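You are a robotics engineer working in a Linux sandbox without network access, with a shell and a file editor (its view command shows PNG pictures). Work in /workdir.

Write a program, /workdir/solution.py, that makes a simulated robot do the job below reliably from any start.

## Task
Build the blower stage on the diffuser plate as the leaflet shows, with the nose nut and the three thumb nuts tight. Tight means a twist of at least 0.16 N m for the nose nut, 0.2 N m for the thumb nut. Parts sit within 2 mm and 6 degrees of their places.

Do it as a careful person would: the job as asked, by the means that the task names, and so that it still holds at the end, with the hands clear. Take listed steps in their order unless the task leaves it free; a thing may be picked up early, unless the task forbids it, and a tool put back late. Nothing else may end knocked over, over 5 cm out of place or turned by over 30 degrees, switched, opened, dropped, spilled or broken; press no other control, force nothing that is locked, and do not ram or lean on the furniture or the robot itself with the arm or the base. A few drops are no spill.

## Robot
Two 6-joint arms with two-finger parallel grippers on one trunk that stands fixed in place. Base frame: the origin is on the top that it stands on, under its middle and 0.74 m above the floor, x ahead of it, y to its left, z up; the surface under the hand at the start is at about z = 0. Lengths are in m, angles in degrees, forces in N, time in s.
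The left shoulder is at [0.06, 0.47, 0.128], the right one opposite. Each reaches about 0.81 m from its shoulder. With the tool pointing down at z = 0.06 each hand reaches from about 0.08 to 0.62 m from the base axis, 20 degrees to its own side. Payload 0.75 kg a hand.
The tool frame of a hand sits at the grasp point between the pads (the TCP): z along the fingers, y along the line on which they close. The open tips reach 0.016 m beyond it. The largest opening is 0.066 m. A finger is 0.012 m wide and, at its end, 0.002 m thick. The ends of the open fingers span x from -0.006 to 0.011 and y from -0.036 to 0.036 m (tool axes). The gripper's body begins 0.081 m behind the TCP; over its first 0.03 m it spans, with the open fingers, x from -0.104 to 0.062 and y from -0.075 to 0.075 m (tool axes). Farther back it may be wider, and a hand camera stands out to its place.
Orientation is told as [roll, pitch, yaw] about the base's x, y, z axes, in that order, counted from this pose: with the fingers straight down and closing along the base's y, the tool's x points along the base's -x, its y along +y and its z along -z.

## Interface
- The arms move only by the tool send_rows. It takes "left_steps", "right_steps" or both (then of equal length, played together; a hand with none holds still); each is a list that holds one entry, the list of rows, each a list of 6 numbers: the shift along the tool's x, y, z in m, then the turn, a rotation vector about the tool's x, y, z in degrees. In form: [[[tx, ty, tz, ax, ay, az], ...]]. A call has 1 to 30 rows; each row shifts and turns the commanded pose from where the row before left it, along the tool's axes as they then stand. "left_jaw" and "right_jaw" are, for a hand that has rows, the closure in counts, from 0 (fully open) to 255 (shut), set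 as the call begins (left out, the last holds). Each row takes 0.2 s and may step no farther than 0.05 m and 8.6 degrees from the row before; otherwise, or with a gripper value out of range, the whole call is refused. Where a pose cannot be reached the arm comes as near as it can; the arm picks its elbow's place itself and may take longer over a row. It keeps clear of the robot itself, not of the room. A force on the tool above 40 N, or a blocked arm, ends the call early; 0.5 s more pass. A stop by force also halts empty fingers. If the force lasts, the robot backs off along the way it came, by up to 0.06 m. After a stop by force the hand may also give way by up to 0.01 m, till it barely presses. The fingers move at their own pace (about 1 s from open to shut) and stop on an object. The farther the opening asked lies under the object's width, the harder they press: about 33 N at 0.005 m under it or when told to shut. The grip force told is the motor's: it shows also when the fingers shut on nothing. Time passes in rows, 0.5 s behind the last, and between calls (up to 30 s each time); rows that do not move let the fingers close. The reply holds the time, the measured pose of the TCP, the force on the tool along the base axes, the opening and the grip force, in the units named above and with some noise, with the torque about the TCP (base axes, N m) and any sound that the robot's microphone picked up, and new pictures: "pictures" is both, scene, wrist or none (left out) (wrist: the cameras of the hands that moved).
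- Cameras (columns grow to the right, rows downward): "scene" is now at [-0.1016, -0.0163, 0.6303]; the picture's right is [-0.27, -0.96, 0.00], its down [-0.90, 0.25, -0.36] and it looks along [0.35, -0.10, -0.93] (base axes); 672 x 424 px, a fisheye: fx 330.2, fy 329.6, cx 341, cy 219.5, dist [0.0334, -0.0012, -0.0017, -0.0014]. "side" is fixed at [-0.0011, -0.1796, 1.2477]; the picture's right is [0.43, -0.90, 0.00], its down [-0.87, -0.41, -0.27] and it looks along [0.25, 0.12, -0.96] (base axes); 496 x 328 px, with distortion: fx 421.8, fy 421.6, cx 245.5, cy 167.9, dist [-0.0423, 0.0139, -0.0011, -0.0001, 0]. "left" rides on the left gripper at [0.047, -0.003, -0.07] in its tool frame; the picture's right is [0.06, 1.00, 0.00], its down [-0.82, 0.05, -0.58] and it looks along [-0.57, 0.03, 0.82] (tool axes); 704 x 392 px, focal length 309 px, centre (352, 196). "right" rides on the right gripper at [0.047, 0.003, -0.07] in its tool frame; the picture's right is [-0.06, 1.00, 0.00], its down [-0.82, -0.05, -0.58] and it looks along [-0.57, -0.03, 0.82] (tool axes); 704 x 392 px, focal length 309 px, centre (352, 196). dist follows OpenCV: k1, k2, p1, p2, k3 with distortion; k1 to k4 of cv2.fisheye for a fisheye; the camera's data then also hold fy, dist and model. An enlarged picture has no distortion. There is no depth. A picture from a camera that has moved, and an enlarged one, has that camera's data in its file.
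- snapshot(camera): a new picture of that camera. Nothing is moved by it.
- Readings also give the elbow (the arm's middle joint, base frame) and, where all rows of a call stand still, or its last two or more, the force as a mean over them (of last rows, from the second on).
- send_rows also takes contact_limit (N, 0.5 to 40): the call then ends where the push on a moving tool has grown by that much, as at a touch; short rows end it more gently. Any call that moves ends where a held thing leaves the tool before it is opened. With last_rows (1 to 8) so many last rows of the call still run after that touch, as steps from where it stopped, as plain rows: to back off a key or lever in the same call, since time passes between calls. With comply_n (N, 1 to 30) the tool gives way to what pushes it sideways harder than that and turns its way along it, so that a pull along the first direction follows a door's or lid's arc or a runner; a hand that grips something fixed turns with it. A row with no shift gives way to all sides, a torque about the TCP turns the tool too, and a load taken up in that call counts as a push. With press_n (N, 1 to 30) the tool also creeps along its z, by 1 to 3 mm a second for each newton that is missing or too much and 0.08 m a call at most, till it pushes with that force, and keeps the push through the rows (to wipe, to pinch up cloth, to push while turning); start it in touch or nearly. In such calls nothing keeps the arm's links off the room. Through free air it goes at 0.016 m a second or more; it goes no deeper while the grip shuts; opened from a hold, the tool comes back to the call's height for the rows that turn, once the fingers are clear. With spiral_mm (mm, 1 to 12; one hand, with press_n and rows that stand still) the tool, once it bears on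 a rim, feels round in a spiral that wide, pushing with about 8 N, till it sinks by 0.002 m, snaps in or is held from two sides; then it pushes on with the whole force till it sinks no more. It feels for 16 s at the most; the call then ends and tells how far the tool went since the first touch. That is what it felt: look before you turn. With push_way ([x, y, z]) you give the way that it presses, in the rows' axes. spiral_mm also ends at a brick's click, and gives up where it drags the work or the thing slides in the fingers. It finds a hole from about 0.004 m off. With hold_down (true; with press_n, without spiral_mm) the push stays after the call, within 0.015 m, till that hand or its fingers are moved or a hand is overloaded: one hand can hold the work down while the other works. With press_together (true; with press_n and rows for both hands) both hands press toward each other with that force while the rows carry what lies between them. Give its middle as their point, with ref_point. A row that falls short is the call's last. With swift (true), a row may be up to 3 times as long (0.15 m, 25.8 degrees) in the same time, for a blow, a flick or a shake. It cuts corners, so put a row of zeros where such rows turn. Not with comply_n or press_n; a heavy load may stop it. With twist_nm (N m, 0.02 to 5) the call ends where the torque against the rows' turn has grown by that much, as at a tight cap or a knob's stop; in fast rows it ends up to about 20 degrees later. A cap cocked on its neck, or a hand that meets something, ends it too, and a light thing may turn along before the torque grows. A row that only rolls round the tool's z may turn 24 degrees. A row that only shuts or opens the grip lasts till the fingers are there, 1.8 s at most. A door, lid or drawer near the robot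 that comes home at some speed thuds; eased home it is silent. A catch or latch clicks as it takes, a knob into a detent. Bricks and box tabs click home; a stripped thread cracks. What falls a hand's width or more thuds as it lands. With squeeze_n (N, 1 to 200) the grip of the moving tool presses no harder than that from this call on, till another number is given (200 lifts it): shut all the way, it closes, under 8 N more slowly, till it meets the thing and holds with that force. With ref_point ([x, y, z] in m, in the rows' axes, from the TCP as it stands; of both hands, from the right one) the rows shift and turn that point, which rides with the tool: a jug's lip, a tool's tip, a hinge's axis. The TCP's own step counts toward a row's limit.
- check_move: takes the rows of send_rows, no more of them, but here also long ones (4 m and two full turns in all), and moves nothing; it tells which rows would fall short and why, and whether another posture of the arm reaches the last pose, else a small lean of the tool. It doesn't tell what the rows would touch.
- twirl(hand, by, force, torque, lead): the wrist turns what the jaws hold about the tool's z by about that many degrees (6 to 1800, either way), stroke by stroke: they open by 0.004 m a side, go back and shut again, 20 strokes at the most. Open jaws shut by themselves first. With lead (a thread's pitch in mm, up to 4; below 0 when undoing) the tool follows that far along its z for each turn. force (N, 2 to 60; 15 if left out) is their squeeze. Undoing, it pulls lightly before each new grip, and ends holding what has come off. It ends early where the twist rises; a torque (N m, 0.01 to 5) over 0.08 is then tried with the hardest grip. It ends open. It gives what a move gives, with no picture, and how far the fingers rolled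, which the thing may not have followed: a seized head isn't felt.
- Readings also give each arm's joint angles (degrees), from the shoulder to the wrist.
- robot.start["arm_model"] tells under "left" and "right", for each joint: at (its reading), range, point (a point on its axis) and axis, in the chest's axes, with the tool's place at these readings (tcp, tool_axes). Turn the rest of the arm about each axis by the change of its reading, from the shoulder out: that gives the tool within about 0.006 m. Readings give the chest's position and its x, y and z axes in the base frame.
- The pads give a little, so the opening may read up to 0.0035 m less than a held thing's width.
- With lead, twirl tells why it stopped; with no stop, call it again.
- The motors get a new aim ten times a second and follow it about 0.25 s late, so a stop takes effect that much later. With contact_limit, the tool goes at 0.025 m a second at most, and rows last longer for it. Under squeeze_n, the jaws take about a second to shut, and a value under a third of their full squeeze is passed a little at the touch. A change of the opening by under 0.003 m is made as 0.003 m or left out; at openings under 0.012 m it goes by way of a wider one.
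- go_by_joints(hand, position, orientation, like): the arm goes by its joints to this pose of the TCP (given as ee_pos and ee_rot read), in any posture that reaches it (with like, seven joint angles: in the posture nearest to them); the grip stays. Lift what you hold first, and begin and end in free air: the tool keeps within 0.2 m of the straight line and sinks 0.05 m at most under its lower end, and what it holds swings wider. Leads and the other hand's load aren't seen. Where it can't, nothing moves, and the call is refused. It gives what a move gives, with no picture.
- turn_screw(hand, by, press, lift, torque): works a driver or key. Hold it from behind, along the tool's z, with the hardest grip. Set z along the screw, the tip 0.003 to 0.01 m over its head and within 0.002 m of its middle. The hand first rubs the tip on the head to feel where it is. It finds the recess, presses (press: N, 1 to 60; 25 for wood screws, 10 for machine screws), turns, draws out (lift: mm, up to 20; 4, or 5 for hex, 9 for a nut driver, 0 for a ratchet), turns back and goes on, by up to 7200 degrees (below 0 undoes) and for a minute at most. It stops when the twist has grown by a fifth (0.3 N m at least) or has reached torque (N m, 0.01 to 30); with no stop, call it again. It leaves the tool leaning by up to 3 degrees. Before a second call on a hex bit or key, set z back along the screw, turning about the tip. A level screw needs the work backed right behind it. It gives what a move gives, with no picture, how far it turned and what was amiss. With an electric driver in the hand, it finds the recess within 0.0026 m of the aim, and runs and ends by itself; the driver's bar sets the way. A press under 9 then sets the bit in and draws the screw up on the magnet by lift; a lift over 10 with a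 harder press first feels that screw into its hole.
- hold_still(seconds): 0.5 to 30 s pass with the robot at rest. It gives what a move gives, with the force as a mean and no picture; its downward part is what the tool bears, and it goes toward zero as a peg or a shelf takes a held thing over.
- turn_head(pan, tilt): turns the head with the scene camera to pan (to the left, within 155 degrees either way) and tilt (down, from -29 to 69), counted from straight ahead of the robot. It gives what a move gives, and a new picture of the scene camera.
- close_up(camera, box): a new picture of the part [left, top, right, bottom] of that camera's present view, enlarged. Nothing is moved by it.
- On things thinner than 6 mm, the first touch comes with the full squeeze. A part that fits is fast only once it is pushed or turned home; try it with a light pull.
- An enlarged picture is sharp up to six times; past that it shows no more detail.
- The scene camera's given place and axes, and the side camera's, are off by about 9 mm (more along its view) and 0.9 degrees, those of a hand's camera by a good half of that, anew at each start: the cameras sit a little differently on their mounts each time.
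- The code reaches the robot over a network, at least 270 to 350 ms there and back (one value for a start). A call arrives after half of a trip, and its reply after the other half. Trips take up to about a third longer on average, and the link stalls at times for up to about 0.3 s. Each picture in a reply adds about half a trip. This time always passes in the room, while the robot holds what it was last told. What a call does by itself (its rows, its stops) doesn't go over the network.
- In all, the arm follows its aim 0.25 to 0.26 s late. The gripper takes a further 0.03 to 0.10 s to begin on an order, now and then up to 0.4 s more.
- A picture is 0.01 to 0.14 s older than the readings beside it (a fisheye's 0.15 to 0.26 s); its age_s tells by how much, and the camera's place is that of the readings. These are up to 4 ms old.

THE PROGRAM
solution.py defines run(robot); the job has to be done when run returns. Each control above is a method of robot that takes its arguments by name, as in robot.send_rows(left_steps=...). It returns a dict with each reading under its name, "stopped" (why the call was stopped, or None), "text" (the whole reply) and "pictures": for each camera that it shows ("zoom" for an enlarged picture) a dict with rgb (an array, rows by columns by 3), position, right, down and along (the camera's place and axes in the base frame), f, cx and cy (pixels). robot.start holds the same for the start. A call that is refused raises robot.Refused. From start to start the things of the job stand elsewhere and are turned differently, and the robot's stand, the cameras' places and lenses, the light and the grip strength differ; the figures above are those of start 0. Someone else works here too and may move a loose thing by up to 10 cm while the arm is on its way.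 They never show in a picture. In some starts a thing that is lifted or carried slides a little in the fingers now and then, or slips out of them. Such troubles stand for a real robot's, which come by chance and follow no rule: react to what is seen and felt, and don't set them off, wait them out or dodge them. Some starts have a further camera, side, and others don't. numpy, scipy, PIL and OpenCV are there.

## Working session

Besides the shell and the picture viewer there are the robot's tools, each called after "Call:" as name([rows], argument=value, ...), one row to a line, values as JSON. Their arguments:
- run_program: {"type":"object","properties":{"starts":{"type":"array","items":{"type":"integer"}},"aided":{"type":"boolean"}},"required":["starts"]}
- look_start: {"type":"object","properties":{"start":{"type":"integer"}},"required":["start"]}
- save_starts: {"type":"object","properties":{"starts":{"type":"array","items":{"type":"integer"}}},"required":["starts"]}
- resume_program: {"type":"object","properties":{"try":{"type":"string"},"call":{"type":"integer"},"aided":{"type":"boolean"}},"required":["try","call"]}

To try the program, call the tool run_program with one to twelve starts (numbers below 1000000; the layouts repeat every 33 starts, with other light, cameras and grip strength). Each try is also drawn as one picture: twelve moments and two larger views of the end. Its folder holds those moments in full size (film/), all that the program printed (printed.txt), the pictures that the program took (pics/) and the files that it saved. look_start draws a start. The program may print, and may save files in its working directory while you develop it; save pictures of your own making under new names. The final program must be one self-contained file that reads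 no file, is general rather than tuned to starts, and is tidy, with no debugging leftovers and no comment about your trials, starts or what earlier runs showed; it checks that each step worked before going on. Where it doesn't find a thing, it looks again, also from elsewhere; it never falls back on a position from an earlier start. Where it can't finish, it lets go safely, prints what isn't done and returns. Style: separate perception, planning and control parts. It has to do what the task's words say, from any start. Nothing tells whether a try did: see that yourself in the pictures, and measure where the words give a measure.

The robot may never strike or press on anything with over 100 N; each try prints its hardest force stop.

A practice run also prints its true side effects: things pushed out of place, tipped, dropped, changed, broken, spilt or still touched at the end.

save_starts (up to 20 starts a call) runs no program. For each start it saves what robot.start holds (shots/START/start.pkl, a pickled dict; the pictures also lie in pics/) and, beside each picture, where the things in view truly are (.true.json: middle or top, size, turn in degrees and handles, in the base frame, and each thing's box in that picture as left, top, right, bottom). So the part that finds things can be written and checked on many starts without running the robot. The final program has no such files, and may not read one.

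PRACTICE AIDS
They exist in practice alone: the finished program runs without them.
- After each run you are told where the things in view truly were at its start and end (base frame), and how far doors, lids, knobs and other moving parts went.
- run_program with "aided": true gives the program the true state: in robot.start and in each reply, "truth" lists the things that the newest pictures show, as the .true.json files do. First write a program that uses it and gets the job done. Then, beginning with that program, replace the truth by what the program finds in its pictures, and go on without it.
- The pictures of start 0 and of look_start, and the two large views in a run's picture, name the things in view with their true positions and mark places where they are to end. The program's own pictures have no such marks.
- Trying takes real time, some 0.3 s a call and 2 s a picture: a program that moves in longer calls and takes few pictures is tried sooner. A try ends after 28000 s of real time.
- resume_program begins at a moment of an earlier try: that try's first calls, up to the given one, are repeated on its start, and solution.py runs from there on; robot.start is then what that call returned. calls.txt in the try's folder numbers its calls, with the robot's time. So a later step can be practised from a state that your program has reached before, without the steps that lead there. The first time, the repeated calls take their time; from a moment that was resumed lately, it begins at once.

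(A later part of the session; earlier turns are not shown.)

```bash
cd /workdir && sed -n 420,470p src/j_job.py; cat src/h_ctrl.py; cat src/c_kin.py
```

```text
                    trouble = None
                if not self.bench.free_seats(kind):
                    return
                if not (move := self.next_move(kind)):
                    break
                self.carry_out(move)
            except Trouble as error:
                trouble, patience = error, patience - 1
                if patience < 0:
                    raise
        raise Trouble(f"no {kind.name} was found that can be brought to its seat")

    def build(self):
        self.get_bearings()
        self.search(KINDS, 40)
        for kind in KINDS:
            self.fit_all(kind)

    def clear_away(self):
        """Sets down whatever is held, and parks the arm that is out."""
        trouble = Trouble("the work is over")
        for _ in range(4):
            try:
                if self.busy:
                    self.recover(trouble)
                self.call(None)
                return
            except Trouble as error:
                trouble = error
        print(f"The {self.busy} arm was not parked: {trouble}.")

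    def left_to_do(self):
        counts = [(len(self.bench.free_seats(kind) if self.bench else kind.seats), kind.name) for kind in KINDS]
        return [f"{count} x {name}" for count, name in counts if count]


def run(robot):
    job = Job(robot)
    try:
        job.build()
    except Trouble as trouble:
        print(f"The work was stopped: {trouble}.")
    job.clear_away()
    missing = job.left_to_do()
    print(f"Not fitted: {', '.join(missing)}." if missing else "The stage is built and its nuts are tight.")

# ======================================================================================
# Control: one arm, moved by its joints and corrected by its readings.
# ======================================================================================

ROW_SHIFT, ROW_TURN = 0.045, 8.0 * DEG
SHOULDER, WRIST = [1], [3, 4, 5]
SHOULDER_STIFFNESS = 300.0


def trail(joints, ways):
    """How far the soft joints stand from their command after moving these ways (-1, 0 or 1)."""
    wrist = arm_frames(joints)[1]
    reach, forearm = math.hypot(wrist[0], wrist[1]), math.sin(joints[1] + joints[2])
    sag = np.array([0, 2.7 * reach, 0.48 * forearm, 0, 0, 0])
    friction = np.array([0.15, 0.15 + 2.0 * reach, 0.7, 0.22, 0.22, 0.22])
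    return np.radians(sag - ways * friction)


class Arm:
    """Moves one arm. Poses that go in and out are true poses in the plate's frame."""

    def __init__(self, robot, side):
        self.robot, self.side = robot, side
        start = robot.start
        self.signs = np.array([-1, 1, 1, -1, 1, -1]) if side == "left" else np.ones(6)
        self.shoulder = pose(None, np.add(start["chest position"], start["arm_model"][side]["point"][1]))
        self.model = ArmModel(side, self.shoulder)
        self.parking = backward(tool_down([0.19, 0.03 if side == "left" else -0.03, 0.12], 0))
        self.mounts = []
        self._note(start)
        self.aim = forward(self.joints)

    def _note(self, reply):
        angles = Rotation.from_euler("xyz", reply[self.side + "_ee_rot"], degrees=True)
        told = pose(angles.as_matrix() @ FINGERS_DOWN, reply[self.side + "_ee_pos"])
        joints = backward(inverse(self.shoulder) @ told)
        if joints is None:
            joints = np.radians(np.delete(reply[self.side + "_joint angles"], 2)) * self.signs
        self.joints, self.opening, self.reply = joints, reply[self.side + "_opening"], reply
        if self.side in reply.get("pictures", {}):
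            seat = inverse(told) @ told_camera(reply["pictures"][self.side])
            self.mounts.append(step_between(self.model.rough_mount, seat))

    @property
    def tool(self):
        return self.model.tool(self.joints)

    def anchor(self, joints):
        """Sets the command to a known posture. Tells whether the robot took it."""
        told = self.shoulder @ forward(joints)
        angles = Rotation.from_matrix(told[:3, :3] @ FINGERS_DOWN).as_euler("xyz", degrees=True)
        try:
            self._note(self.robot.go_by_joints(hand=self.side, position=told[:3, 3].tolist(),
                                               orientation=angles.tolist(),
                                               like=np.insert(np.degrees(joints * self.signs), 2, 0).tolist()))
        except self.robot.Refused:
            return False
        self.aim = forward(self.joints if self.reply["stopped"] else joints)
        return not self.reply["stopped"]

    def _send(self, rows, **options):
        """Sends rows. A call that ends early leaves the command unknown, so it is then set anew."""
        try:
            self._note(self.robot.send_rows(**{self.side + "_steps": [rows]}, **options))
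            reason = self.reply["stopped"] or ("it fell short" if "out of reach" in self.reply["text"] else None)
        except self.robot.Refused as refusal:
            reason = str(refusal)
        if reason:
            self._note(self.robot.hold_still(seconds=0.5))
            self.aim = forward(self.joints)
            any(self.anchor(backed(self.model, self.resting(), rise)) for rise in (0, 0.004, 0.015))
            raise Trouble(f"the {self.side} arm was stopped: {reason}")

    def command(self, commands, rest=2, pictures=None, **options):
        """Sends joint commands, one a row, and rows that stand still after them."""
        rows = []
        for joints in commands:
            goal = forward(joints)
            while True:
                step = step_between(self.aim, goal)
                pieces = math.ceil(max(np.linalg.norm(step[:3]) / ROW_SHIFT,
                                       np.linalg.norm(step[3:]) / ROW_TURN, 1))
                row = np.r_[(step[:3] / pieces).round(4), (step[3:] / pieces / DEG).round(2)]
                self.aim = nudged(self.aim, np.r_[row[:3], row[3:] * DEG])
                rows.append(row.tolist())
                if pieces == 1:
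                    break
        rows += [[0.0] * 6] * rest
        while rows:
            chunk, rows = rows[:30], rows[30:]
            self._send(chunk, **options, **({"pictures": pictures} if pictures and not rows else {}))

    def follow(self, waypoints, pace=0.04, pause=True, **options):
        """Goes through joint waypoints, at so many metres a row, leading the joints by their trail."""
        commands, here = [], self.joints
        lead = here - backward(self.aim)
        for there in waypoints:
            commands += commands[-1:] if pause else []
            step = step_between(forward(here), forward(there))
            count = math.ceil(max(np.linalg.norm(step[:3]) / pace, abs(there - here).max() / (7 * DEG), 1))
            before = here
            for row in range(1, count + 1):
                joints = blend(here, there, row / count)
                moving = abs(joints - before) > 0.03 * DEG / count
                lead = np.where(moving, trail(joints, np.sign(joints - before)), lead)
                commands.append(joints - lead)
                before = joints
            here = there
        self.command(commands, **options)

    def can_follow(self, waypoints):
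        """Whether the robot would let the arm go through these joint waypoints."""
        stops = [self.joints, *waypoints]
        poses = [self.aim] + [forward(blend(a, b, (k + 1) / (28 // len(waypoints))))
                              for a, b in zip(stops, stops[1:]) for k in range(28 // len(waypoints))]
        rows = [(step_between(a, b) / [1, 1, 1, DEG, DEG, DEG]).tolist() for a, b in zip(poses, poses[1:])]
        return "fall short" not in self.robot.check_move(**{self.side + "_steps": [rows]})["text"]

    def reach(self, tool):
        joints = self.model.joints(tool)
        if joints is None:
            raise Trouble(f"a pose is out of the {self.side} arm's reach")
        return joints

    def lever(self):
        """How far the tool stands out from the shoulder."""
        return np.linalg.norm(forward(self.joints)[:2, 3])

    def resting(self):
        """The command at which no joint is driven against its friction."""
        return self.joints - trail(self.joints, np.zeros(6))

    def relax(self):
        self.command([self.resting()], rest=0)

    def solve(self, held, goal, free):
        """Changes the free joints so as to bring a held frame to the goal's place and heading."""
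        def miss(joints):
            frame = self.model.tool(joints) @ held
            turn = rotvec(frame[:3, :3] @ goal[:3, :3].T)[2]
            return np.r_[frame[:3, 3] - goal[:3, 3], turn * 20 * MM][[2] if free == SHOULDER else slice(4)]

        joints = self.joints.copy()
        for _ in range(3):
            errors = miss(joints)
            slopes = np.stack([(miss(joints + step) - errors) / 1e-5 for step in np.eye(6)[free] * 1e-5], 1)
            joints[free] -= np.linalg.lstsq(slopes, errors, rcond=None)[0]
        return joints

    def line_up(self, held, goal, tolerance):
        """Trims the wrist till the shoulder alone would bring a held frame to the goal."""
        limits = np.array([1, 1, 4]) * tolerance / HAND
        command, lead = self.resting(), np.full(3, 0.12 * DEG)
        for _ in range(12):
            before = self.joints[3:]
            errors = self.solve(held, goal, SHOULDER + WRIST)[3:] - before
            off = abs(errors) > limits
            if not off.any():
                return
            if abs(errors).max() > 8 * DEG:
                raise Trouble(f"the {self.side} arm is not where it was sent")
            command[3:] = before + off * (errors + np.sign(errors) * lead)
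            self.command([command], rest=0)
            lead = np.where(off & (abs(self.joints[3:] - before) < 0.1 * DEG), lead + 0.08 * DEG, 0.12 * DEG)

    def sink(self, held, height, slack, force):
        """Lowers a held frame by the shoulder alone, to within some slack of a height or till it bears a force.

        Gives the height reached.
        """
        command, overdrive = self.resting(), -np.inf
        limit = force * self.lever() / SHOULDER_STIFFNESS
        for attempt in range(12):
            frame = self.tool @ held
            if frame[2, 3] < height + slack or overdrive > limit:
                break
            edge = trail(self.joints, np.ones(6))[1]
            wanted = self.solve(held, raised(frame, height - frame[2, 3]), SHOULDER)[1] - edge
            first = command.copy()
            first[1] = max(command[1], self.joints[1] - edge)
            command[1] = wanted if attempt == 0 else first[1] + np.clip(wanted - first[1], 0.17 * DEG, 0.35 * DEG)
            count = max(1, math.ceil((command[1] - first[1]) / (0.65 * DEG)))
            self.command([first + (command - first) * (row + 1) / count for row in range(count)], rest=0)
            overdrive = command[1] - (self.joints[1] - edge)
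        return (self.tool @ held)[2, 3]

    def holds_fast(self):
        """Tells by a light pull whether what the fingers hold is fast."""
        self.relax()
        height, command = self.tool[2, 3], self.resting()
        command[1] = self.joints[1] - trail(self.joints, -np.ones(6))[1] - 8 * self.lever() / SHOULDER_STIFFNESS
        self.command([command], rest=1)
        rise = self.tool[2, 3] - height
        self.relax()
        return rise < 2.2 * MM

    def slide(self, goal, pace=0.015, **options):
        """Moves the tool along a straight line."""
        start = self.tool
        step = step_between(start, goal)
        count = max(1, math.ceil(np.linalg.norm(step[:3]) / 0.03))
        self.follow([self.reach(nudged(start, step * (k + 1) / count)) for k in range(count)], pace, False, **options)

    def _closure(self, opening):
        return {self.side + "_jaw": round(255 * (1 - np.clip(opening / FULL_OPENING, 0, 1)))}

    def jaws(self, opening, **options):
        self.command([], rest=1, **self._closure(opening), **options)

    def roll(self, opening, angle, pace=22 * DEG, **options):
        """Sets the fingers, and then turns the last joint alone to an angle."""
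        turn = angle - backward(self.aim)[5]
        count = max(1, math.ceil(abs(turn) / pace))
        row = round(turn / count / DEG, 2)
        self.aim = self.aim @ pose(rot_z(row * count * DEG))
        self._send([[0.0] * 6] + [[0.0] * 5 + [row]] * count, **self._closure(opening), **options)

    @property
    def twist(self):
        """The torque with which the hand is turning something clockwise."""
        return -np.dot(self.reply[self.side + "_ft_torque"], forward(self.joints)[:3, 2])

    def view(self, box):
        """An enlarged picture of a part of the hand camera's view."""
        return self._view(self.robot.close_up(camera=self.side, box=[int(b) for b in box])["pictures"]["zoom"])

    def last_view(self):
        """The picture that came with the last move."""
        return self._view(self.reply["pictures"][self.side])

    def _view(self, picture):
        seat = nudged(self.model.rough_mount, np.mean(self.mounts, 0))
        joints = backward(inverse(self.shoulder) @ told_camera(picture) @ inverse(seat))
        view = View(picture, self.model.camera(self.joints if joints is None else joints))
        view.joints = self.joints if joints is None else joints
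        return view


# ======================================================================================
# Kinematics: the arms as they are read, and as the hand cameras show them to be.
# ======================================================================================

UPPER_ARM = np.array([0.05955, 0.0, 0.3])
FOREARM = 0.3
HAND = 0.1998
ELBOW_CRANK = math.atan2(UPPER_ARM[0], UPPER_ARM[2])
JOINT_LOW = np.radians([-175, -100, 14, -170, -100, -172])
JOINT_HIGH = np.radians([175, 68, 170, 170, 122, 172])


def arm_frames(joints):
    """The elbow, the wrist and the tool pose, seen from the shoulder."""
    axes = rot_z(joints[0]) @ rot_y(joints[1])
    elbow = axes @ UPPER_ARM
    axes = axes @ rot_y(joints[2])
    wrist = elbow + axes[:, 2] * FOREARM
    axes = axes @ rot_z(joints[3]) @ rot_y(joints[4]) @ rot_z(joints[5])
    return elbow, wrist, pose(axes, wrist + axes[:, 2] * HAND)


def forward(joints):
    return arm_frames(joints)[2]


def shoulder_and_elbow(reach, height):
    """The two joint angles that bring the wrist to this reach and height, or None."""
    upper = np.linalg.norm(UPPER_ARM)
    cosine = (reach ** 2 + height ** 2 - upper ** 2 - FOREARM ** 2) / (2 * upper * FOREARM)
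    if abs(cosine) > 1:
        return None
    bend = math.acos(cosine)
    inner = math.atan2(FOREARM * math.sin(bend), upper + FOREARM * math.cos(bend))
    return math.atan2(reach, height) - inner - ELBOW_CRANK, bend + ELBOW_CRANK


def backward(tool):
    """The joints for a tool pose seen from the shoulder, or None."""
    wrist = tool[:3, 3] - tool[:3, 2] * HAND
    pair = shoulder_and_elbow(math.hypot(wrist[0], wrist[1]), wrist[2])
    if pair is None:
        return None
    waist = math.atan2(wrist[1], wrist[0])
    rest = (rot_z(waist) @ rot_y(sum(pair))).T @ tool[:3, :3]
    return np.array([waist, *pair, math.atan2(rest[1, 2], rest[0, 2]),
                     math.acos(np.clip(rest[2, 2], -1, 1)), math.atan2(rest[2, 1], -rest[2, 0])])


def blend(first, second, share):
    """Joints between two postures, such that the wrist keeps its level and the tool its lean."""
    joints = first + (second - first) * share
    wrist_a, wrist_b = arm_frames(first)[1], arm_frames(second)[1]
    ends = np.array([[math.hypot(w[0], w[1]), w[2]] for w in (wrist_a, wrist_b)])
    pair = shoulder_and_elbow(*(ends[0] + (ends[1] - ends[0]) * share))
    if pair is not None:
        joints[4] += joints[1] + joints[2] - sum(pair)
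        joints[1:3] = pair
    return joints


def camera_mount(side):
    """Where a hand's camera is meant to sit in the tool frame."""
    sign = 1 if side == "right" else -1
    along = unit(np.array([-0.574, -0.035 * sign, 0.818]))
    right = unit(np.array([-0.060 * sign, 0.998, 0.001 * sign]))
    down = unit(np.cross(along, right))
    return pose(np.c_[np.cross(down, along), down, along], [0.0473, 0.0028 * sign, -0.0702])


class ArmModel:
    """Maps an arm's joint readings to true poses in the plate's frame.

    The unknowns are the joints' offsets, their sag, the shoulder's pose and the camera's seat.
    They are fitted to the camera poses that pictures of the plate give.
    """

    SPREAD = np.r_[np.radians([1.5, 1.5, 1.5, 4, 4, 4]), np.radians([0.3, 0.3, 0.3]),
                   [0.015] * 3, np.radians([0.7, 0.7, 1.5]), [0.004] * 3, np.radians([0.5] * 3)]
    FLOOR = np.r_[[0.15 * MM] * 3, [0.04 * DEG] * 3]

    def __init__(self, side, shoulder):
        self.rough_base, self.rough_mount = shoulder, camera_mount(side)
        self.sightings = []
        self._adopt(np.zeros(len(self.SPREAD)))

    def _adopt(self, unknowns):
        self.unknowns = unknowns
        values = unknowns * self.SPREAD
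        self.offsets, self.sag = values[:6], values[6:9]
        self.base = nudged(self.rough_base, values[9:15])
        self.mount = nudged(self.rough_mount, values[15:21])

    def _error(self, joints):
        upper, fore = math.sin(joints[1] + ELBOW_CRANK), math.sin(joints[1] + joints[2])
        hand = math.sin(joints[1] + joints[2] + joints[4])
        return self.offsets + np.array([0, self.sag[0] * (upper + 0.6 * fore), self.sag[1] * fore,
                                        0, self.sag[2] * hand, 0])

    def tool(self, joints):
        return self.base @ forward(joints + self._error(joints))

    def camera(self, joints):
        return self.tool(joints) @ self.mount

    def links(self, joints):
        """The true places of the shoulder, the elbow and the wrist."""
        elbow, wrist, _ = arm_frames(joints + self._error(joints))
        return transform(self.base, [np.zeros(3), elbow, wrist])

    def joints(self, tool):
        """The readings at which the tool truly has this pose, or None if it is out of reach."""
        true = backward(inverse(self.base) @ tool)
        if true is None:
            return None
        joints = true - self._error(true - self._error(true))
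        return joints if np.all((joints > JOINT_LOW) & (joints < JOINT_HIGH)) else None

    def learn(self, joints, camera, covariance):
        """Takes in one camera pose, seen at these joint readings, and fits the unknowns anew."""
        weight = np.linalg.cholesky(np.linalg.inv(covariance + np.diag(self.FLOOR ** 2))).T
        self.sightings.append((joints, camera, weight))

        def misfit(unknowns):
            self._adopt(unknowns)
            return np.concatenate([unknowns] + [w @ step_between(seen, self.camera(q))
                                                for q, seen, w in self.sightings])

        self._adopt(least_squares(misfit, self.unknowns, loss="soft_l1", f_scale=3, max_nfev=8).x)
```

```bash
cd /workdir && cat src/g_plan.py
```

```text
# ======================================================================================
# Planning: free room, paths, and where to look from.
# ======================================================================================

class Relief:
    """The height of whatever stands on the bench, widened by each of three margins."""

    CORNER, SIZE = np.array([-0.65, -0.95]), np.array([1300, 1900])
    TIGHT, ROOMY, WIDE = range(3)
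    MARGINS = (1.2, 5, 14)

    def __init__(self, bench, without=None):
        things = bench.fixed_bodies() + [body for part in bench.loose if part is not without for body in part.bodies()]
        bodies = [(body, 1.0) for body in things] + [(body, 0.0) for body in bench.robot_bodies()]
        self.heights = np.zeros((3, *self.SIZE[::-1]), np.int16)
        for body, share in sorted(bodies, key=lambda entry: entry[0][:, 2].max()):
            outline = cv2.convexHull(np.round((body[:, :2] - self.CORNER) / MM).astype(np.int32))
            top = math.ceil(body[:, 2].max() / MM - 0.2)
            for layer, margin in zip(self.heights, self.MARGINS):
                cv2.fillConvexPoly(layer, outline, top)
                cv2.polylines(layer, [outline], True, top, max(1, round(2 * margin * share)))

    def height(self, points, margin):
        cells = np.clip(np.round((points[..., :2] - self.CORNER) / MM).astype(int), 0, self.SIZE - 1)
        return self.heights[margin, cells[..., 1], cells[..., 0]] * MM

    def gap(self, points, margin):
        """How far the lowest of these points stays above what is under it."""
        return (points[..., 2] - self.height(points, margin)).min()

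    def admits(self, tool, opening, margin):
        """Whether the hand can stand at a pose next to things."""
        return (self.gap(transform(tool, finger_cloud(opening)), margin) > 0.9 * MM
                and self.gap(transform(tool, HAND_CLOUD), margin + 1) > (4 + 6 * margin) * MM)


def comfortable(joints):
    """Whether a posture keeps away from the joints' ends and from the wrist's dead point."""
    return (joints is not None and 19 * DEG < joints[2] < 166 * DEG and abs(joints[3]) < 110 * DEG
            and 25 * DEG < joints[4] < 119 * DEG and abs(joints[5]) < 166 * DEG)


def backed(model, joints, rise):
    """The posture in which the shoulder alone has raised the tool by some height."""
    joints, goal = joints.copy(), model.tool(joints)[2, 3] + rise
    for _ in range(3):
        joints[1] -= (goal - model.tool(joints)[2, 3]) / max(np.linalg.norm(forward(joints)[:2, 3]), 0.15)
    return joints


def above(model, joints, rise):
    """The posture some height above another: straight up where the arm reaches that."""
    if rise <= 0:
        return joints
    straight = model.joints(raised(model.tool(joints), rise))
    return straight if comfortable(straight) else backed(model, joints, rise)


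def withdrawn(model, joints, distance):
    """The posture from which the tool comes along its fingers to another."""
    straight = model.joints(nudged(model.tool(joints), [0, 0, -distance, 0, 0, 0]))
    return straight if comfortable(straight) else above(model, joints, distance)


def between(first, second, pace=0.015):
    """The postures on the way from one to another."""
    travel = np.linalg.norm(forward(first)[:3, 3] - forward(second)[:3, 3]) + 0.12 * abs(second - first).max()
    return [blend(first, second, share) for share in np.linspace(0, 1, 2 + int(travel / pace))]


def find_path(relief, model, start, goal, opening, load=None):
    """Waypoints that lead up from one posture, across, and down to another. The load is a cloud in the tool frame."""
    cloud = np.vstack([HAND_CLOUD, finger_cloud(opening)[::3]] + ([] if load is None else [load]))

    def free(first, second):
        for joints in between(first, second):
            _, elbow, wrist = model.links(joints)
            if (relief.gap(transform(model.tool(joints), cloud), Relief.WIDE) < 16 * MM
                    or relief.gap(np.linspace(elbow, wrist, 12)[4:], Relief.WIDE) < 45 * MM):
                return False
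        return True

    def lifted(joints, height):
        return above(model, joints, height - transform(model.tool(joints), cloud)[:, 2].min())

    def drawn_in(joints, height):
        shoulder, elbow = shoulder_and_elbow(0.3, height + 0.1)
        return np.array([joints[0], shoulder, elbow, 0, math.pi - shoulder - elbow, joints[5]])

    for detour in (False, True):
        for height in (0.06, 0.08, 0.11, 0.14, 0.18, 0.24):
            ends = lifted(start, height), lifted(goal, height)
            stops = [ends[0], *(drawn_in(end, height) for end in ends if detour), ends[1]]
            if all(free(a, b) for a, b in zip(stops, stops[1:])):
                stops = [start, *stops, goal]
                return [b for a, b in zip(stops, stops[1:]) if abs(b - a).max() > 1e-6]
    return None


def bearing(model, point):
    """The direction from an arm's shoulder to a point."""
    return math.atan2(point[1] - model.base[1, 3], point[0] - model.base[0, 3])


def looking_at(model, point, distance, turn, lean, row=-0.3):
    """The posture in which the hand's camera has a point above the fingertips in its picture, or None."""
    tool = tool_down(np.zeros(3), bearing(model, point) + turn, lean)
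    camera = tool @ model.mount
    joints = model.joints(shifted(tool, point - camera[:3, :3] @ unit(np.array([0, row, 1])) * distance - camera[:3, 3]))
    return joints if comfortable(joints) and joints[2] > 25 * DEG else None


def in_free_air(relief, model, joints, room):
    tool = model.tool(joints)
    cloud = transform(tool, np.vstack([HAND_CLOUD, finger_cloud(FULL_OPENING)[::3]]))
    return relief.gap(cloud, Relief.WIDE) > room and np.linalg.norm(tool[:2, 3] - model.base[:2, 3]) > 0.19


def plate_postures(relief, model, count):
    """Postures that show the plate to the hand's camera and differ as much as they can."""
    choices = [looking_at(model, UP * PLATE_TOP, distance, turn * DEG, lean * DEG, row)
               for lean in (0, -20, 20, -35) for turn in (0, 45, -45, 90, -90, 135, -135)
               for distance in (0.24, 0.28) for row in (-0.3, -0.1)]
    choices = [joints for joints in choices if joints is not None and in_free_air(relief, model, joints, 0.045)]
    chosen, weights = choices[:1], np.array([2, 1, 1, 1.5, 1.5, 0.7])
    while 0 < len(chosen) < count:
        chosen.append(max(choices, key=lambda a: min(np.linalg.norm((a - b) * weights) for b in chosen)))
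    return chosen


class Survey:
    """Picks postures from which the hand cameras see the places that are not accounted for yet."""

    def __init__(self, bench, models, hint, phase):
        grid = np.mgrid[-0.06:0.7:0.02, -0.78:0.79:0.02].reshape(2, -1).T
        in_reach = np.hypot(grid[:, 0] - 0.06, abs(grid[:, 1]) - 0.47) < 0.72
        places = transform(bench.base, np.c_[grid, np.zeros(len(grid))][in_reach])
        self.relief = Relief(bench)
        self.places = places[(self.relief.height(places, Relief.ROOMY) == 0) & bench.on_mat(places, 0.01)]
        self.wanted = np.exp(-np.linalg.norm(self.places, axis=1) / 0.4)
        if hint is not None:
            self.wanted += 30 * np.exp(-(np.linalg.norm((self.places - hint)[:, :2], axis=1) / 0.1) ** 2)
        self.choices = [(side, joints, self.shown(model.camera(joints), model.tool(joints)))
                        for side, model in models.items() for joints in self.postures(model, phase)]

    def postures(self, model, phase):
        postures = [model.joints(tool_down(model.base[:3, 3] * [1, 1, 0] + heading(way) * reach + UP * height,
                                           way + turn * DEG, lean * DEG))
                    for way in (np.arange(-110, 111, 20) + wrap(phase, 20)) * DEG
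                    for turn in np.arange(-140, 141, 70) + wrap(4 * phase, 50) for lean in (15, -10)
                    for reach, height in ((0.21, 0.24), (0.3, 0.24), (0.39, 0.24), (0.47, 0.24), (0.54, 0.17))]
        return [joints for joints in postures if comfortable(joints) and in_free_air(self.relief, model, joints, 0.04)]

    def shown(self, camera, tool):
        """Which places a camera shows well enough, with room around them for a part."""
        view = View(HAND_CAMERA, camera)
        pixels, rays = view.project(self.places), view.eye - self.places
        good = view.shows(pixels, 24) & (np.linalg.norm(rays, axis=1) < 0.5) & (unit(rays)[:, 2] > 0.66)
        good &= view.sample(view.covered(fingers(tool, FULL_OPENING), 20), pixels[None])[0] == 0
        steps = self.places[good, None] + rays[good, None] * np.linspace(0.02, 0.6, 16)[:, None]
        good[good] = (steps[..., 2] > self.relief.height(steps, Relief.WIDE)).all(1)
        return good

    def note(self, view, tool, clear):
        """Takes in a view, and the mask of its pixels that are accounted for."""
        pixels, shown = view.project(self.places), self.shown(view.camera, tool)
        settled = view.sample(cv2.erode(clear.astype(np.uint8), np.ones((15, 15))), pixels[None])[0] > 0
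        self.wanted[shown] *= 0.6
        self.wanted[settled & view.shows(pixels) & (np.linalg.norm(view.eye - self.places, axis=1) < 0.55)] *= 0.02

    def next_look(self, busy):
        """The arm and the posture that promise most. The arm that is out already is preferred."""
        gains = [self.wanted[shown].sum() * (2 if side == busy else 1) for side, _, shown in self.choices]
        return self.choices.pop(int(np.argmax(gains)))[:2]


# ======================================================================================
# Planning: how to hold a part, and by which stages to bring it to its seat.
# ======================================================================================

LEANS = np.radians([0, -3, -7, -12, -19, -26, -35, 12, 22, 33, -45])
TAKING_UP, STANDING_UP = slice(8, 10), 10
AWKWARD = 25
STROKE = 155 * DEG


def holds(kind, frame):
    """The hand's headings at which a resting part may be held, its width at each, and its order of symmetry."""
    if is_lying(frame):
        return [(spin * DEG, kind.width) for spin in (0, 180)], 1
    if kind is VANE:
        return [(spin * DEG, kind.width if spin % 180 else 10 * MM) for spin in (0, 90, 180, 270)], 1
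    if kind is SHROUD:
        return [(spin * DEG, kind.width) for spin in range(30, 360, 60)], 3
    return [(spin * DEG, kind.width) for spin in range(0, 360, 30)], 12


def pinch_of(kind):
    """Where the fingertips hold a kind of part. A nut is held on the axis about which the hand rolls."""
    return np.array([2.0 if kind.thread else 3.8, 0, 13]) * MM


def grasp(kind, frame, spin, lean):
    """The tool pose in which the fingertips hold a resting part."""
    if is_upright(frame):
        yaw, height = yaw_of(frame), kind.tips + (2.5 + 3 * abs(math.sin(lean))) * MM
    elif is_lying(frame):
        yaw, height = math.atan2(frame[1, 2], frame[0, 2]), max(8 * MM, kind.tips + 4 * MM * bool(kind.thread))
    else:
        yaw, height = yaw_of(frame), kind.shape.height - 6 * MM
    tool = tool_down(np.zeros(3), yaw + spin, lean)
    tool = shifted(tool, transform(frame, UP * height) - tool[:3, :3] @ pinch_of(kind))
    return raised(tool, max(0, 1.5 * MM - transform(tool, FINGER_BLADE[:4])[:, 2].min()))


def wound_back(model, kind, seat):
    """The hand's attitude over a nut's seat: with a whole stroke ahead of it, and leant as its reach needs."""
    top = raised(seat, kind.entries[0] - seat[2, 3] + 3 * MM)
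    for lean in np.arange(0, -9, -0.5) * DEG:
        joints = model.joints(grasp(kind, top, bearing(model, seat[:3, 3]) - yaw_of(seat), lean))
        if comfortable(joints) and joints[2] > 24 * DEG:
            return model.tool(np.r_[joints[:5], -STROKE])[:3, :3]
    raise Trouble(f"the {kind.name}'s seat is out of reach")


def fit_hand(relief, tool, width, nudges=()):
    """Fits the open hand round a part: with room, else tightly, else shifted by one of the nudges.

    Gives the tool's pose, the opening and the cost of this, or None.
    """
    ways = [(tool, 18 * MM, Relief.ROOMY, 0), (tool, 8 * MM, Relief.TIGHT, 2)]
    sideways = unit(tool[:3, 0] * [1, 1, 0])
    ways += [(shifted(tool, sideways * shift + UP * lift), play * MM, Relief.TIGHT, AWKWARD + 8 - play)
             for play in (8, 5) for shift, lift in nudges]
    for tool, play, margin, cost in ways:
        opening = round(min(width + play, FULL_OPENING), 3)
        if relief.admits(tool, opening, margin):
            return tool, opening, cost
    return None


def nudges_for(kind, width):
    """How far the fingers may stand off a part's middle and above their usual height, to get it out of a corner."""
    shifts = (0, 3.5, -3.5) if width == kind.width else (0, 6, -6, 12, -12)
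    lifts = (0, 4.5) if kind.shape.height - kind.tips > 9 * MM else (0,)
    return [(shift * MM, lift * MM) for lift in lifts for shift in shifts]


class Move:
    """One arm takes a part by one of its holds and brings it to a goal: a seat, or a spot on the mat."""

    def __init__(self, cost, side, part, hold, lean, goal, put):
        self.cost, self.side, self.part, self.lean = cost, side, part, lean
        self.spin, self.width = hold
        self.goal, self.put = goal, put
        self.seats = goal[2, 3] > 0.02


class Planner:
    """Finds the next move for a kind of part. Efforts are tables over the arms, the leans and the holds."""

    STAGE = 4.0

    def __init__(self, bench, models, shunned):
        self.bench, self.models, self.shunned = bench, models, shunned
        self.relief = Relief(bench)

    def effort(self, side, relief, tool, width, rise=0.0, nudges=()):
        """How hard it is for an arm to stand at a pose, and some height above it."""
        model = self.models[side]
        joints = model.joints(tool)
        top = joints if not rise or joints is None else model.joints(raised(tool, rise))
        fit = comfortable(joints) and comfortable(top) and fit_hand(relief, tool, width, nudges)
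        room = self.bench.room_from_robot(*fit[:2]) if fit else 0
        if room < 3 * MM:
            return np.inf
        elbow, roll, bend, spin = np.degrees([min(joints[2], top[2]), *joints[3:]])
        strains = [(38 - elbow) / 12, abs(roll) / 70, (45 - bend) / 15, (bend - 108) / 8, (abs(spin) - 110) / 50,
                   (35 * MM - room) / (12 * MM), abs(math.sin(joints[5])) * rise / 0.06]
        return (np.square(np.maximum(strains, 0)).sum() + fit[2]
                + sum(penalty for arm, other, penalty in self.shunned
                      if arm == side and np.abs(other - tool)[:3].dot([1, 1, 1, 10]).max() < 0.15))

    def efforts(self, kind, frame, relief, rise=0.0, cornered=False):
        return np.array([[[self.effort(side, relief, grasp(kind, frame, spin, lean), width, rise,
                                       nudges_for(kind, width) if cornered else ())
                           + (lean / (25 * DEG)) ** 2 for spin, width in holds(kind, frame)[0]]
                          for lean in LEANS] for side in self.models])

    def take_efforts(self, part):
        relief = Relief(self.bench, part)
        table = self.efforts(part.kind, part.frame, relief)
        return table if table[:, :STANDING_UP].min() < AWKWARD else self.efforts(part.kind, part.frame, relief, 0, True)

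    def seat_efforts(self, kind, seat):
        table = 1.5 * self.efforts(kind, seat, self.relief, kind.entries[0] - seat[2, 3] + 5 * MM)
        table[:, :, [width != kind.width for _, width in holds(kind, seat)[0]]] = np.inf
        if kind.thread:
            table[:, 0] = (table + (LEANS[:, None] / (3 * DEG)) ** 2).min((1, 2))[:, None]
            table[:, 1:] = np.inf
        return table

    def carry(self, part, take, goal, put):
        """The cheapest move that keeps the part's attitude. The goal may be turned by the part's symmetry."""
        choices, order = holds(part.kind, part.frame)
        total = take + np.stack([np.roll(put, -turn * len(choices) // order, -1) for turn in range(order)])
        total[:, :, STANDING_UP] = np.inf
        turn, side, lean, hold = np.unravel_index(total.argmin(), total.shape)
        goal = goal @ pose(rot_z(2 * math.pi * turn / order))
        return Move(total.min(), list(self.models)[side], part, choices[hold], LEANS[lean], goal,
                    grasp(part.kind, goal, choices[hold][0], LEANS[lean]))

    def stand_up(self, part, take, goal, put):
        """The cheapest move that takes a lying part from beyond its top end, and stands it up."""
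        choices, order = holds(part.kind, goal)
        total = take[:, TAKING_UP, :1] + put[:, None, STANDING_UP]
        if order == 1:
            total[:, 0] = total[:, :, [spin != 270 * DEG for spin, _ in choices]] = np.inf
        side, lean, hold = np.unravel_index(total.argmin(), total.shape)
        return Move(total.min() + 1 - lean, list(self.models)[side], part, (0, part.kind.width), LEANS[TAKING_UP][lean],
                    goal, grasp(part.kind, goal, choices[hold][0], LEANS[STANDING_UP]))

    def lay_down(self, part, take, goal, put):
        """The cheapest move that takes a part that is upside down, and lays it on its side."""
        total = take[:, TAKING_UP] + put[:, None, STANDING_UP, :1]
        side, lean, hold = np.unravel_index(total.argmin(), total.shape)
        return Move(total.min() + 1 - lean, list(self.models)[side], part, holds(part.kind, part.frame)[0][hold],
                    LEANS[TAKING_UP][lean], goal, grasp(part.kind, goal, 0, LEANS[STANDING_UP]))

    def spots(self, kind):
        """Free places on the mat: some that both arms reach, and some that are handy for either."""
        places = transform(self.bench.base, np.mgrid[0.08:0.56:0.015, -0.5:0.5:0.015, :1].reshape(3, -1).T)
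        radius = kind.shape.radius + 14 * MM
        around = block(*[(-radius / MM, radius / MM)] * 2, (0, 0), 14)
        around = around[np.linalg.norm(around, axis=1) < 1.1 * radius]
        places = places[(self.relief.height(places[:, None] + around, Relief.WIDE).max(1) == 0)
                        & self.bench.on_mat(places, radius + 0.05)]
        reaches = np.array([np.linalg.norm((places - model.base[:3, 3])[:, :2], axis=1) for model in self.models.values()])
        chosen = []
        for ranks, count in ((reaches.max(0), 8), *((abs(reach - 0.4) + 0.3 * reaches.max(0), 3) for reach in reaches)):
            goal = len(chosen) + count
            for place in places[np.argsort(ranks)]:
                if len(chosen) < goal and all(np.linalg.norm(place - other) > 0.045 for other in chosen):
                    chosen.append(place)
        return chosen

    def plan(self, kind):
        """The cheapest next move, or None."""
        seats = [(seat, self.seat_efforts(kind, seat)) for seat in self.bench.free_seats(kind)]
        takes = [(part, self.take_efforts(part)) for part in self.bench.loose_ones(kind)]
        moves = [self.carry(part, np.where(take < AWKWARD, take, np.inf), *seat)
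                 for part, take in takes if part.upright for seat in seats]
        if not any(move.cost < self.STAGE + 1.5 for move in moves):
            for spot in self.spots(kind):
                moves += self.stages(kind, spot, takes, seats)
        return min((move for move in moves if move.cost < 500), key=lambda move: move.cost, default=None)

    def stages(self, kind, spot, takes, seats):
        """The moves to a spot on the mat, with the cost of what has to follow."""
        moves, far = [], 40 + 100 * np.linalg.norm(spot)
        for yaw in np.arange(0, 360 / holds(kind, np.eye(4))[1], 30) * DEG:
            frame = pose(rot_z(yaw), spot)
            table = self.efforts(kind, frame, self.relief)
            onward = min([far] + [self.carry(Part(kind, frame), table, *seat).cost for seat in seats])
            for part, take in takes:
                if part.upright or is_lying(part.frame):
                    moves.append((self.carry if part.upright else self.stand_up)(part, take, frame, table))
                    moves[-1].cost += onward + self.STAGE
        for part, take in takes:
            for yaw in () if part.upright else np.arange(0, 360, 45) * DEG:
                frame = pose(rot_z(yaw), spot) @ kind.attitudes[1]
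                table = self.efforts(kind, frame, self.relief)
                moves.append((self.carry if is_lying(part.frame) else self.lay_down)(part, take, frame, table))
                moves[-1].cost += table[:, TAKING_UP, 0].min() + 2 * self.STAGE + 12
        return moves

    def unloading(self, side, kind, held):
        """Where an arm can set down what it holds: the part's pose there, and the tool's."""
        choices = []
        for spot in self.spots(kind):
            for attitude in kind.attitudes:
                for yaw in np.arange(0, 360, 30) * DEG:
                    frame = pose(rot_z(yaw), spot) @ attitude
                    tool = frame @ inverse(held)
                    choices.append((self.effort(side, self.relief, tool, kind.width) + 10 * tool[2, 2], frame, tool))
        return min(choices, key=lambda choice: choice[0])[1:]
```

```bash
cd /workdir && cat src/d_see.py
```

```text
# ======================================================================================
# Perception: pictures, and models laid over their edges.
# ======================================================================================

class View:
    """A picture together with the pose of its camera."""

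    def __init__(self, picture, camera):
        self.rgb = np.ascontiguousarray(picture["rgb"], np.float32)
        self.camera = camera
        self.focal = np.array([picture["f"], picture.get("fy", picture["f"])])
        self.centre = np.array([picture["cx"], picture["cy"]]) - 0.5
        self.fisheye = picture["dist"] if picture.get("model") == "fisheye" else None
        self.size = np.array(self.rgb.shape[1::-1])
        self._tensors = {}

    def tones(self):
        return 16 * np.sqrt(self.rgb)

    @property
    def eye(self):
        return self.camera[:3, 3]

    def project(self, points):
        local = (np.asarray(points, float) - self.eye) @ self.camera[:3, :3]
        if self.fisheye is None:
            flat = local[..., :2] / np.maximum(local[..., 2:], 1e-3)
        else:
            angle = np.arctan2(np.linalg.norm(local[..., :2], axis=-1), local[..., 2])
            bent = angle * (1 + sum(k * angle ** (2 * i + 2) for i, k in enumerate(self.fisheye)))
            flat = unit(local[..., :2]) * bent[..., None]
        return flat * self.focal + self.centre

    def ground(self, pixels, height):
        """Where the rays of these pixels meet a level plane. Not for a fisheye."""
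        flat = (np.asarray(pixels, float) - self.centre) / self.focal
        rays = np.concatenate([flat, np.ones_like(flat[..., :1])], -1) @ self.camera[:3, :3].T
        return self.eye + rays * (height - self.eye[2]) / np.minimum(rays[..., 2:], -1e-3)

    def shows(self, pixels, margin=2):
        return np.all((pixels >= margin) & (pixels <= self.size - 1 - margin), axis=-1)

    def sample(self, image, pixels):
        pixels = pixels.astype(np.float32)
        return cv2.remap(image, pixels[..., 0], pixels[..., 1], cv2.INTER_LINEAR)

    def pixels_per_mm(self, point):
        local = (point - self.eye) @ self.camera[:3, :3]
        return self.focal[0] * MM / max(local[2], 0.02)

    def contrast(self, blur):
        """The products xx, xy and yy of the picture's slopes, summed over its colours."""
        blur = round(blur * 2) / 2
        if blur not in self._tensors:
            smooth = cv2.GaussianBlur(self.tones, (0, 0), blur)
            x, y = cv2.Sobel(smooth, -1, 1, 0) * blur / 8, cv2.Sobel(smooth, -1, 0, 1) * blur / 8
            self._tensors[blur] = np.dstack([(x * x).sum(2), (x * y).sum(2), (y * y).sum(2)])
        return self._tensors[blur]

    def covered(self, bodies, margin=0.0, slack=0.0):
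        """A mask of the pixels that these convex clouds hide, with a margin in pixels and a slack in m."""
        mask = np.zeros(self.rgb.shape[:2], np.uint8)
        for body in bodies:
            depths = (body - self.eye) @ self.camera[:3, 2] - 0.012
            ahead, behind = depths > 0, depths <= 0
            if not ahead.any():
                continue
            shares = depths[ahead, None] / (depths[ahead, None] - depths[behind])
            cut = body[ahead, None] + (body[behind] - body[ahead, None]) * shares[..., None]
            hull = cv2.convexHull(np.round(self.project(np.vstack([body[ahead], *cut]))).astype(np.int32))
            rim = margin + slack * self.focal[0] / max(depths.mean(), 0.1)
            cv2.fillConvexPoly(mask, hull, 1)
            cv2.polylines(mask, [hull], True, 1, max(1, round(2 * rim)))
        return mask


def told_camera(picture):
    """A camera's pose in the base frame, as the robot tells it."""
    u, _, v = np.linalg.svd(np.c_[picture["right"], picture["down"], picture["along"]])
    return pose(u @ v, picture["position"])


def plate_outline():
    """The edges of the plate's bright top, which lies to the right of the way that each runs."""
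    rim, ways = ring(PLATE_RADIUS, PLATE_TOP, 150)
    return joined([border(transform(pocket, POCKET_CORNERS), 2.5 * MM) for pocket in POCKETS]
                  + [ring(BORE_RADIUS, PLATE_TOP, 80), (rim, -ways)])


def profiles(view, image, points, ways, reach, hidden):
    """Cuts through the image across model edges, from their left to their right as seen from above.

    Gives the pixels of the points, the cuts' directions, the steps along them, the image's slope
    at each step, and which cuts are in free view.
    """
    pixels = view.project(points)
    along = unit(view.project(points + ways * 0.1 * MM) - pixels)
    across = np.c_[-along[:, 1], along[:, 0]]
    steps = np.arange(-reach - 3, reach + 3.1, 0.5)
    cuts = pixels[:, None] + across[:, None] * steps[None, :, None]
    values = sum(view.sample(image, cuts + along[:, None] * side) for side in (-1, 0, 1)) / 3
    free = view.shows(cuts[:, 0]) & view.shows(cuts[:, -1])
    if hidden is not None:
        free &= view.sample(hidden, pixels[None])[0] == 0
    return pixels, across, steps, 2 * gaussian_filter1d(values, 1.6, axis=1, order=1), free


def peaks_of(strength, steps, reach):
    middle = strength[:, 1:-1]
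    peaks = (middle >= strength[:, :-2]) & (middle > strength[:, 2:]) & (abs(steps[1:-1]) <= reach)
    return np.pad(peaks, ((0, 0), (1, 1)))


def peak_place(strength, steps, index):
    index = np.clip(index, 1, len(steps) - 2)
    before, top, after = (strength[np.arange(len(index)), index + k] for k in (-1, 0, 1))
    return steps[index] + 0.25 * np.clip((before - after) / np.minimum(before - 2 * top + after, -1e-6), -1, 1)


def solve_edges(misfit, unknowns, spread, scale):
    """Robust Gauss-Newton steps under a prior about zero. Gives the unknowns and their covariance."""
    prior = np.diag(1 / spread ** 2)
    for _ in range(3):
        errors = misfit(unknowns)
        slopes = np.stack([(misfit(unknowns + step) - errors) / 1e-5 for step in np.eye(len(spread)) * 1e-5], 1)
        weights = 1 / (1 + (errors / scale) ** 2) ** 2 / (2.5 * scale) ** 2
        covariance = np.linalg.inv(slopes.T @ (slopes * weights[:, None]) + prior)
        unknowns = unknowns - covariance @ (slopes.T @ (weights * errors) + prior @ unknowns)
    return unknowns, covariance


def fit_camera(view, doubt, blockers=()):
    """Corrects a view's camera pose by the plate's edges, which may lie up to doubt pixels off.

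    Gives the covariance of the pose, or None if the plate is not made out.
    """
    points, ways = plate_outline()
    grey = view.rgb.mean(2)
    hidden = view.covered(blockers, 3)
    start, unknowns = view.camera, np.zeros(7)
    spread = np.r_[[20 * MM] * 3, [3 * DEG] * 3, 0.5]
    for reach in [r for r in (16, 11, 7, 4.5) if r <= doubt] + [3, 2, 2]:
        pixels, across, steps, slope, free = profiles(view, grey, points, ways, reach, hidden)
        peaks = peaks_of(slope, steps, reach) & (slope > np.maximum(4, 0.4 * slope.max(1))[:, None])
        found = free & peaks.any(1)
        if found.sum() < 60:
            view.camera = start
            return None
        last = len(steps) - 1 - np.argmax(peaks[:, ::-1], 1)
        edges = pixels + across * peak_place(slope, steps, last)[:, None]

        def misfit(values):
            view.camera = nudged(start, values[:6])
            return ((view.project(points[found]) - edges[found]) * across[found]).sum(1) - values[6]

        unknowns, covariance = solve_edges(misfit, unknowns, spread, max(0.35, reach / 4))
        errors = misfit(unknowns)
    if (abs(errors) < 0.6).sum() < max(60, 0.45 * free.sum()):
        view.camera = start
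        return None
    return covariance[:6, :6]


def search_plate(view, middle, half_width, turn):
    """Looks for the pattern of pockets near a point, and turned up to an angle. Gives the plate's pose."""
    count = round(half_width / MM) + 100
    offsets = np.arange(-count, count + 1) * MM
    grid = np.stack(np.broadcast_arrays(middle[0] + offsets[None], middle[1] + offsets[:, None], PLATE_TOP), -1)
    pixels = view.project(grid)
    valid = view.shows(pixels).astype(np.float32)
    bright = np.clip((view.sample(view.rgb.mean(2), pixels) - 110) / 50, -1, 1) * valid
    bright -= valid * cv2.blur(bright, (25, 25)) / np.maximum(cv2.blur(valid, (25, 25)), 0.1)
    best = None
    for yaw in np.arange(-turn, turn + 1e-6, 2 * DEG):
        pattern = np.ones((201, 201), np.float32)
        for pocket in POCKETS:
            outline = transform(pose(rot_z(yaw)) @ pocket, POCKET_CORNERS)[:, :2] / MM + 100
            cv2.fillPoly(pattern, [np.round(outline * 16).astype(np.int32)], -1, shift=4)
        cv2.circle(pattern, (100, 100), round(BORE_RADIUS / MM), -1, -1)
        scores = cv2.matchTemplate(bright, pattern - cv2.blur(pattern, (25, 25)), cv2.TM_CCORR)
        _, score, _, (column, row) = cv2.minMaxLoc(scores)
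        if best is None or score > best[0]:
            best = score, pose(rot_z(yaw), grid[row + 100, column + 100] * [1, 1, 0])
    return best[1]


def free_edges(view, shape, frame, hidden):
    """The edges of a shape that the view should show: their points and ways, in the shape's frame."""
    points, ways = shape.edges(transform(inverse(frame), view.eye))
    pixels = view.project(transform(frame, points))
    free = view.shows(pixels, 5)
    if hidden is not None:
        free &= view.sample(hidden, pixels[None])[0] == 0
    return points[free], ways[free]


def slide_over(view, shape, frame, axes, span, hidden):
    """Slides a shape along two axes to where its edges lie best on the picture's. Gives a score and the pose."""
    points, ways = free_edges(view, shape, frame, hidden)
    if len(points) < 25:
        return 0.0, frame
    points, ways = transform(frame, points), ways @ frame[:3, :3].T
    pixels = view.project(points)
    along = unit(view.project(points + ways * 0.1 * MM) - pixels)
    scale = view.pixels_per_mm(frame[:3, 3])
    step = max(0.35 * MM, 1.2 * MM / scale, span / 14)
    shifts = np.stack(np.meshgrid(*[np.arange(-round(span / step), round(span / step) + 1) * step] * 2), -1)
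    shifts = shifts.reshape(-1, 2)
    slopes = np.stack([(view.project(points + axis * MM) - pixels) / MM for axis in axes])
    tensor = view.sample(view.contrast(max(1.0, 0.45 * step / MM * scale)), pixels + np.tensordot(shifts, slopes, 1))
    x, y = along.T
    across = np.sqrt(np.maximum(tensor[..., 0] * y * y - 2 * tensor[..., 1] * x * y + tensor[..., 2] * x * x, 0))
    aside = np.sqrt(np.maximum(tensor[..., 0] + tensor[..., 2] - across ** 2, 0))
    clean = np.maximum(across - 1.5 * aside, 0)
    scores = (clean / (clean + 5)).mean(1)
    return scores.max(), shifted(frame, shifts[scores.argmax()] @ np.array(axes))


class Fit:
    """A shape laid over a picture: its pose, the share of its edges that were found, and how sure the pose is."""

    def __init__(self, frame, share=0.0, sigma=None):
        self.frame, self.share = frame, share
        self.sigma = np.full(6, np.inf) if sigma is None else sigma


def fit_shape(view, shape, frame, pivot, spread, hidden, expected=None):
    """Draws a shape onto the picture's edges.

    It may shift along and turn about the pivot's axes; spread tells how far from the expected pose.
    """
    expected = frame if expected is None else expected
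    arm = inverse(pivot) @ expected
    unknowns = step_between(pivot, frame @ inverse(arm))
    scale = view.pixels_per_mm(frame[:3, 3])
    tight = max(1.5, 0.22 * scale)
    for reach in (max(3.0, 0.9 * scale), max(2.5, 0.5 * scale), max(2.0, 0.35 * scale), tight):
        points, ways = free_edges(view, shape, frame, hidden)
        if len(points) < 25:
            return Fit(frame)
        pixels, across, steps, slope, free = profiles(view, view.tones, transform(frame, points),
                                                      ways @ frame[:3, :3].T, reach, None)
        strength = np.linalg.norm(slope, axis=2)
        peaks = peaks_of(strength, steps, reach) & (strength > 3)
        found = free & peaks.any(1)
        if found.sum() < 15:
            return Fit(frame)
        best = np.argmax(peaks * np.sqrt(strength) * np.exp(-0.5 * (steps / (0.6 * reach)) ** 2), 1)
        edges = pixels + across * peak_place(strength, steps, best)[:, None]

        def misfit(values):
            seen = view.project(transform(nudged(pivot, values) @ arm, points[found]))
            return ((seen - edges[found]) * across[found]).sum(1)

        unknowns, covariance = solve_edges(misfit, unknowns, np.asarray(spread), reach / 3)
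        frame = nudged(pivot, unknowns) @ arm
    share = (abs(misfit(unknowns)) < 0.5 * tight).sum() / len(points)
    return Fit(frame, share, np.sqrt(np.diag(covariance)))


def refit_resting(view, kind, frame, hidden, span=4 * MM, turn=0.0):
    """Fits a part that rests near a known pose, turned about the vertical by an angle at most."""
    middle = transform(frame, UP * kind.shape.height / 2)
    tries = []
    for angle in np.linspace(-turn, turn, 1 + 2 * math.ceil(turn / (60 * MM / kind.shape.radius * DEG))):
        turned = pose(rot_z(angle), middle) @ pose(None, -middle) @ frame
        tries.append(slide_over(view, kind.shape, turned, np.eye(3)[:2], span, hidden))
    spread = [5 * MM, 5 * MM, 0.7 * MM, 0.3 * DEG, 0.3 * DEG, 10 * DEG]
    fits = [fit_shape(view, kind.shape, start, pose(None, start[:3, 3]), spread, hidden)
            for _, start in sorted(tries, key=lambda entry: -entry[0])[:2]]
    return max(fits, key=lambda fit: fit.share)


def fit_held(view, kind, tool, opening, expected):
    """Fits the part between the fingers. It may have slid along them, or swung about their closing line."""
    hidden = view.covered(fingers(tool, opening), 0.6 * view.pixels_per_mm(tool[:3, 3]))
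    pivot = nudged(tool, np.r_[TIPS, 0, 0, 0])
    arm = inverse(pivot) @ expected
    spread = [4 * MM, 0.7 * MM, 4 * MM, 1.5 * DEG, 8 * DEG, 2 * DEG]
    tries = [slide_over(view, kind.shape, pivot @ pose(rot_y(swing * DEG)) @ arm, tool[:3, [0, 2]].T, 5 * MM, hidden)
             for swing in (0, -3, 3, -7, 7, -12, 12, -18, 18)]
    starts = [expected] + [start for _, start in sorted(tries, key=lambda entry: -entry[0])[:3]]
    return max((fit_shape(view, kind.shape, start, pivot, spread, hidden, expected) for start in starts),
               key=lambda fit: fit.share)
```

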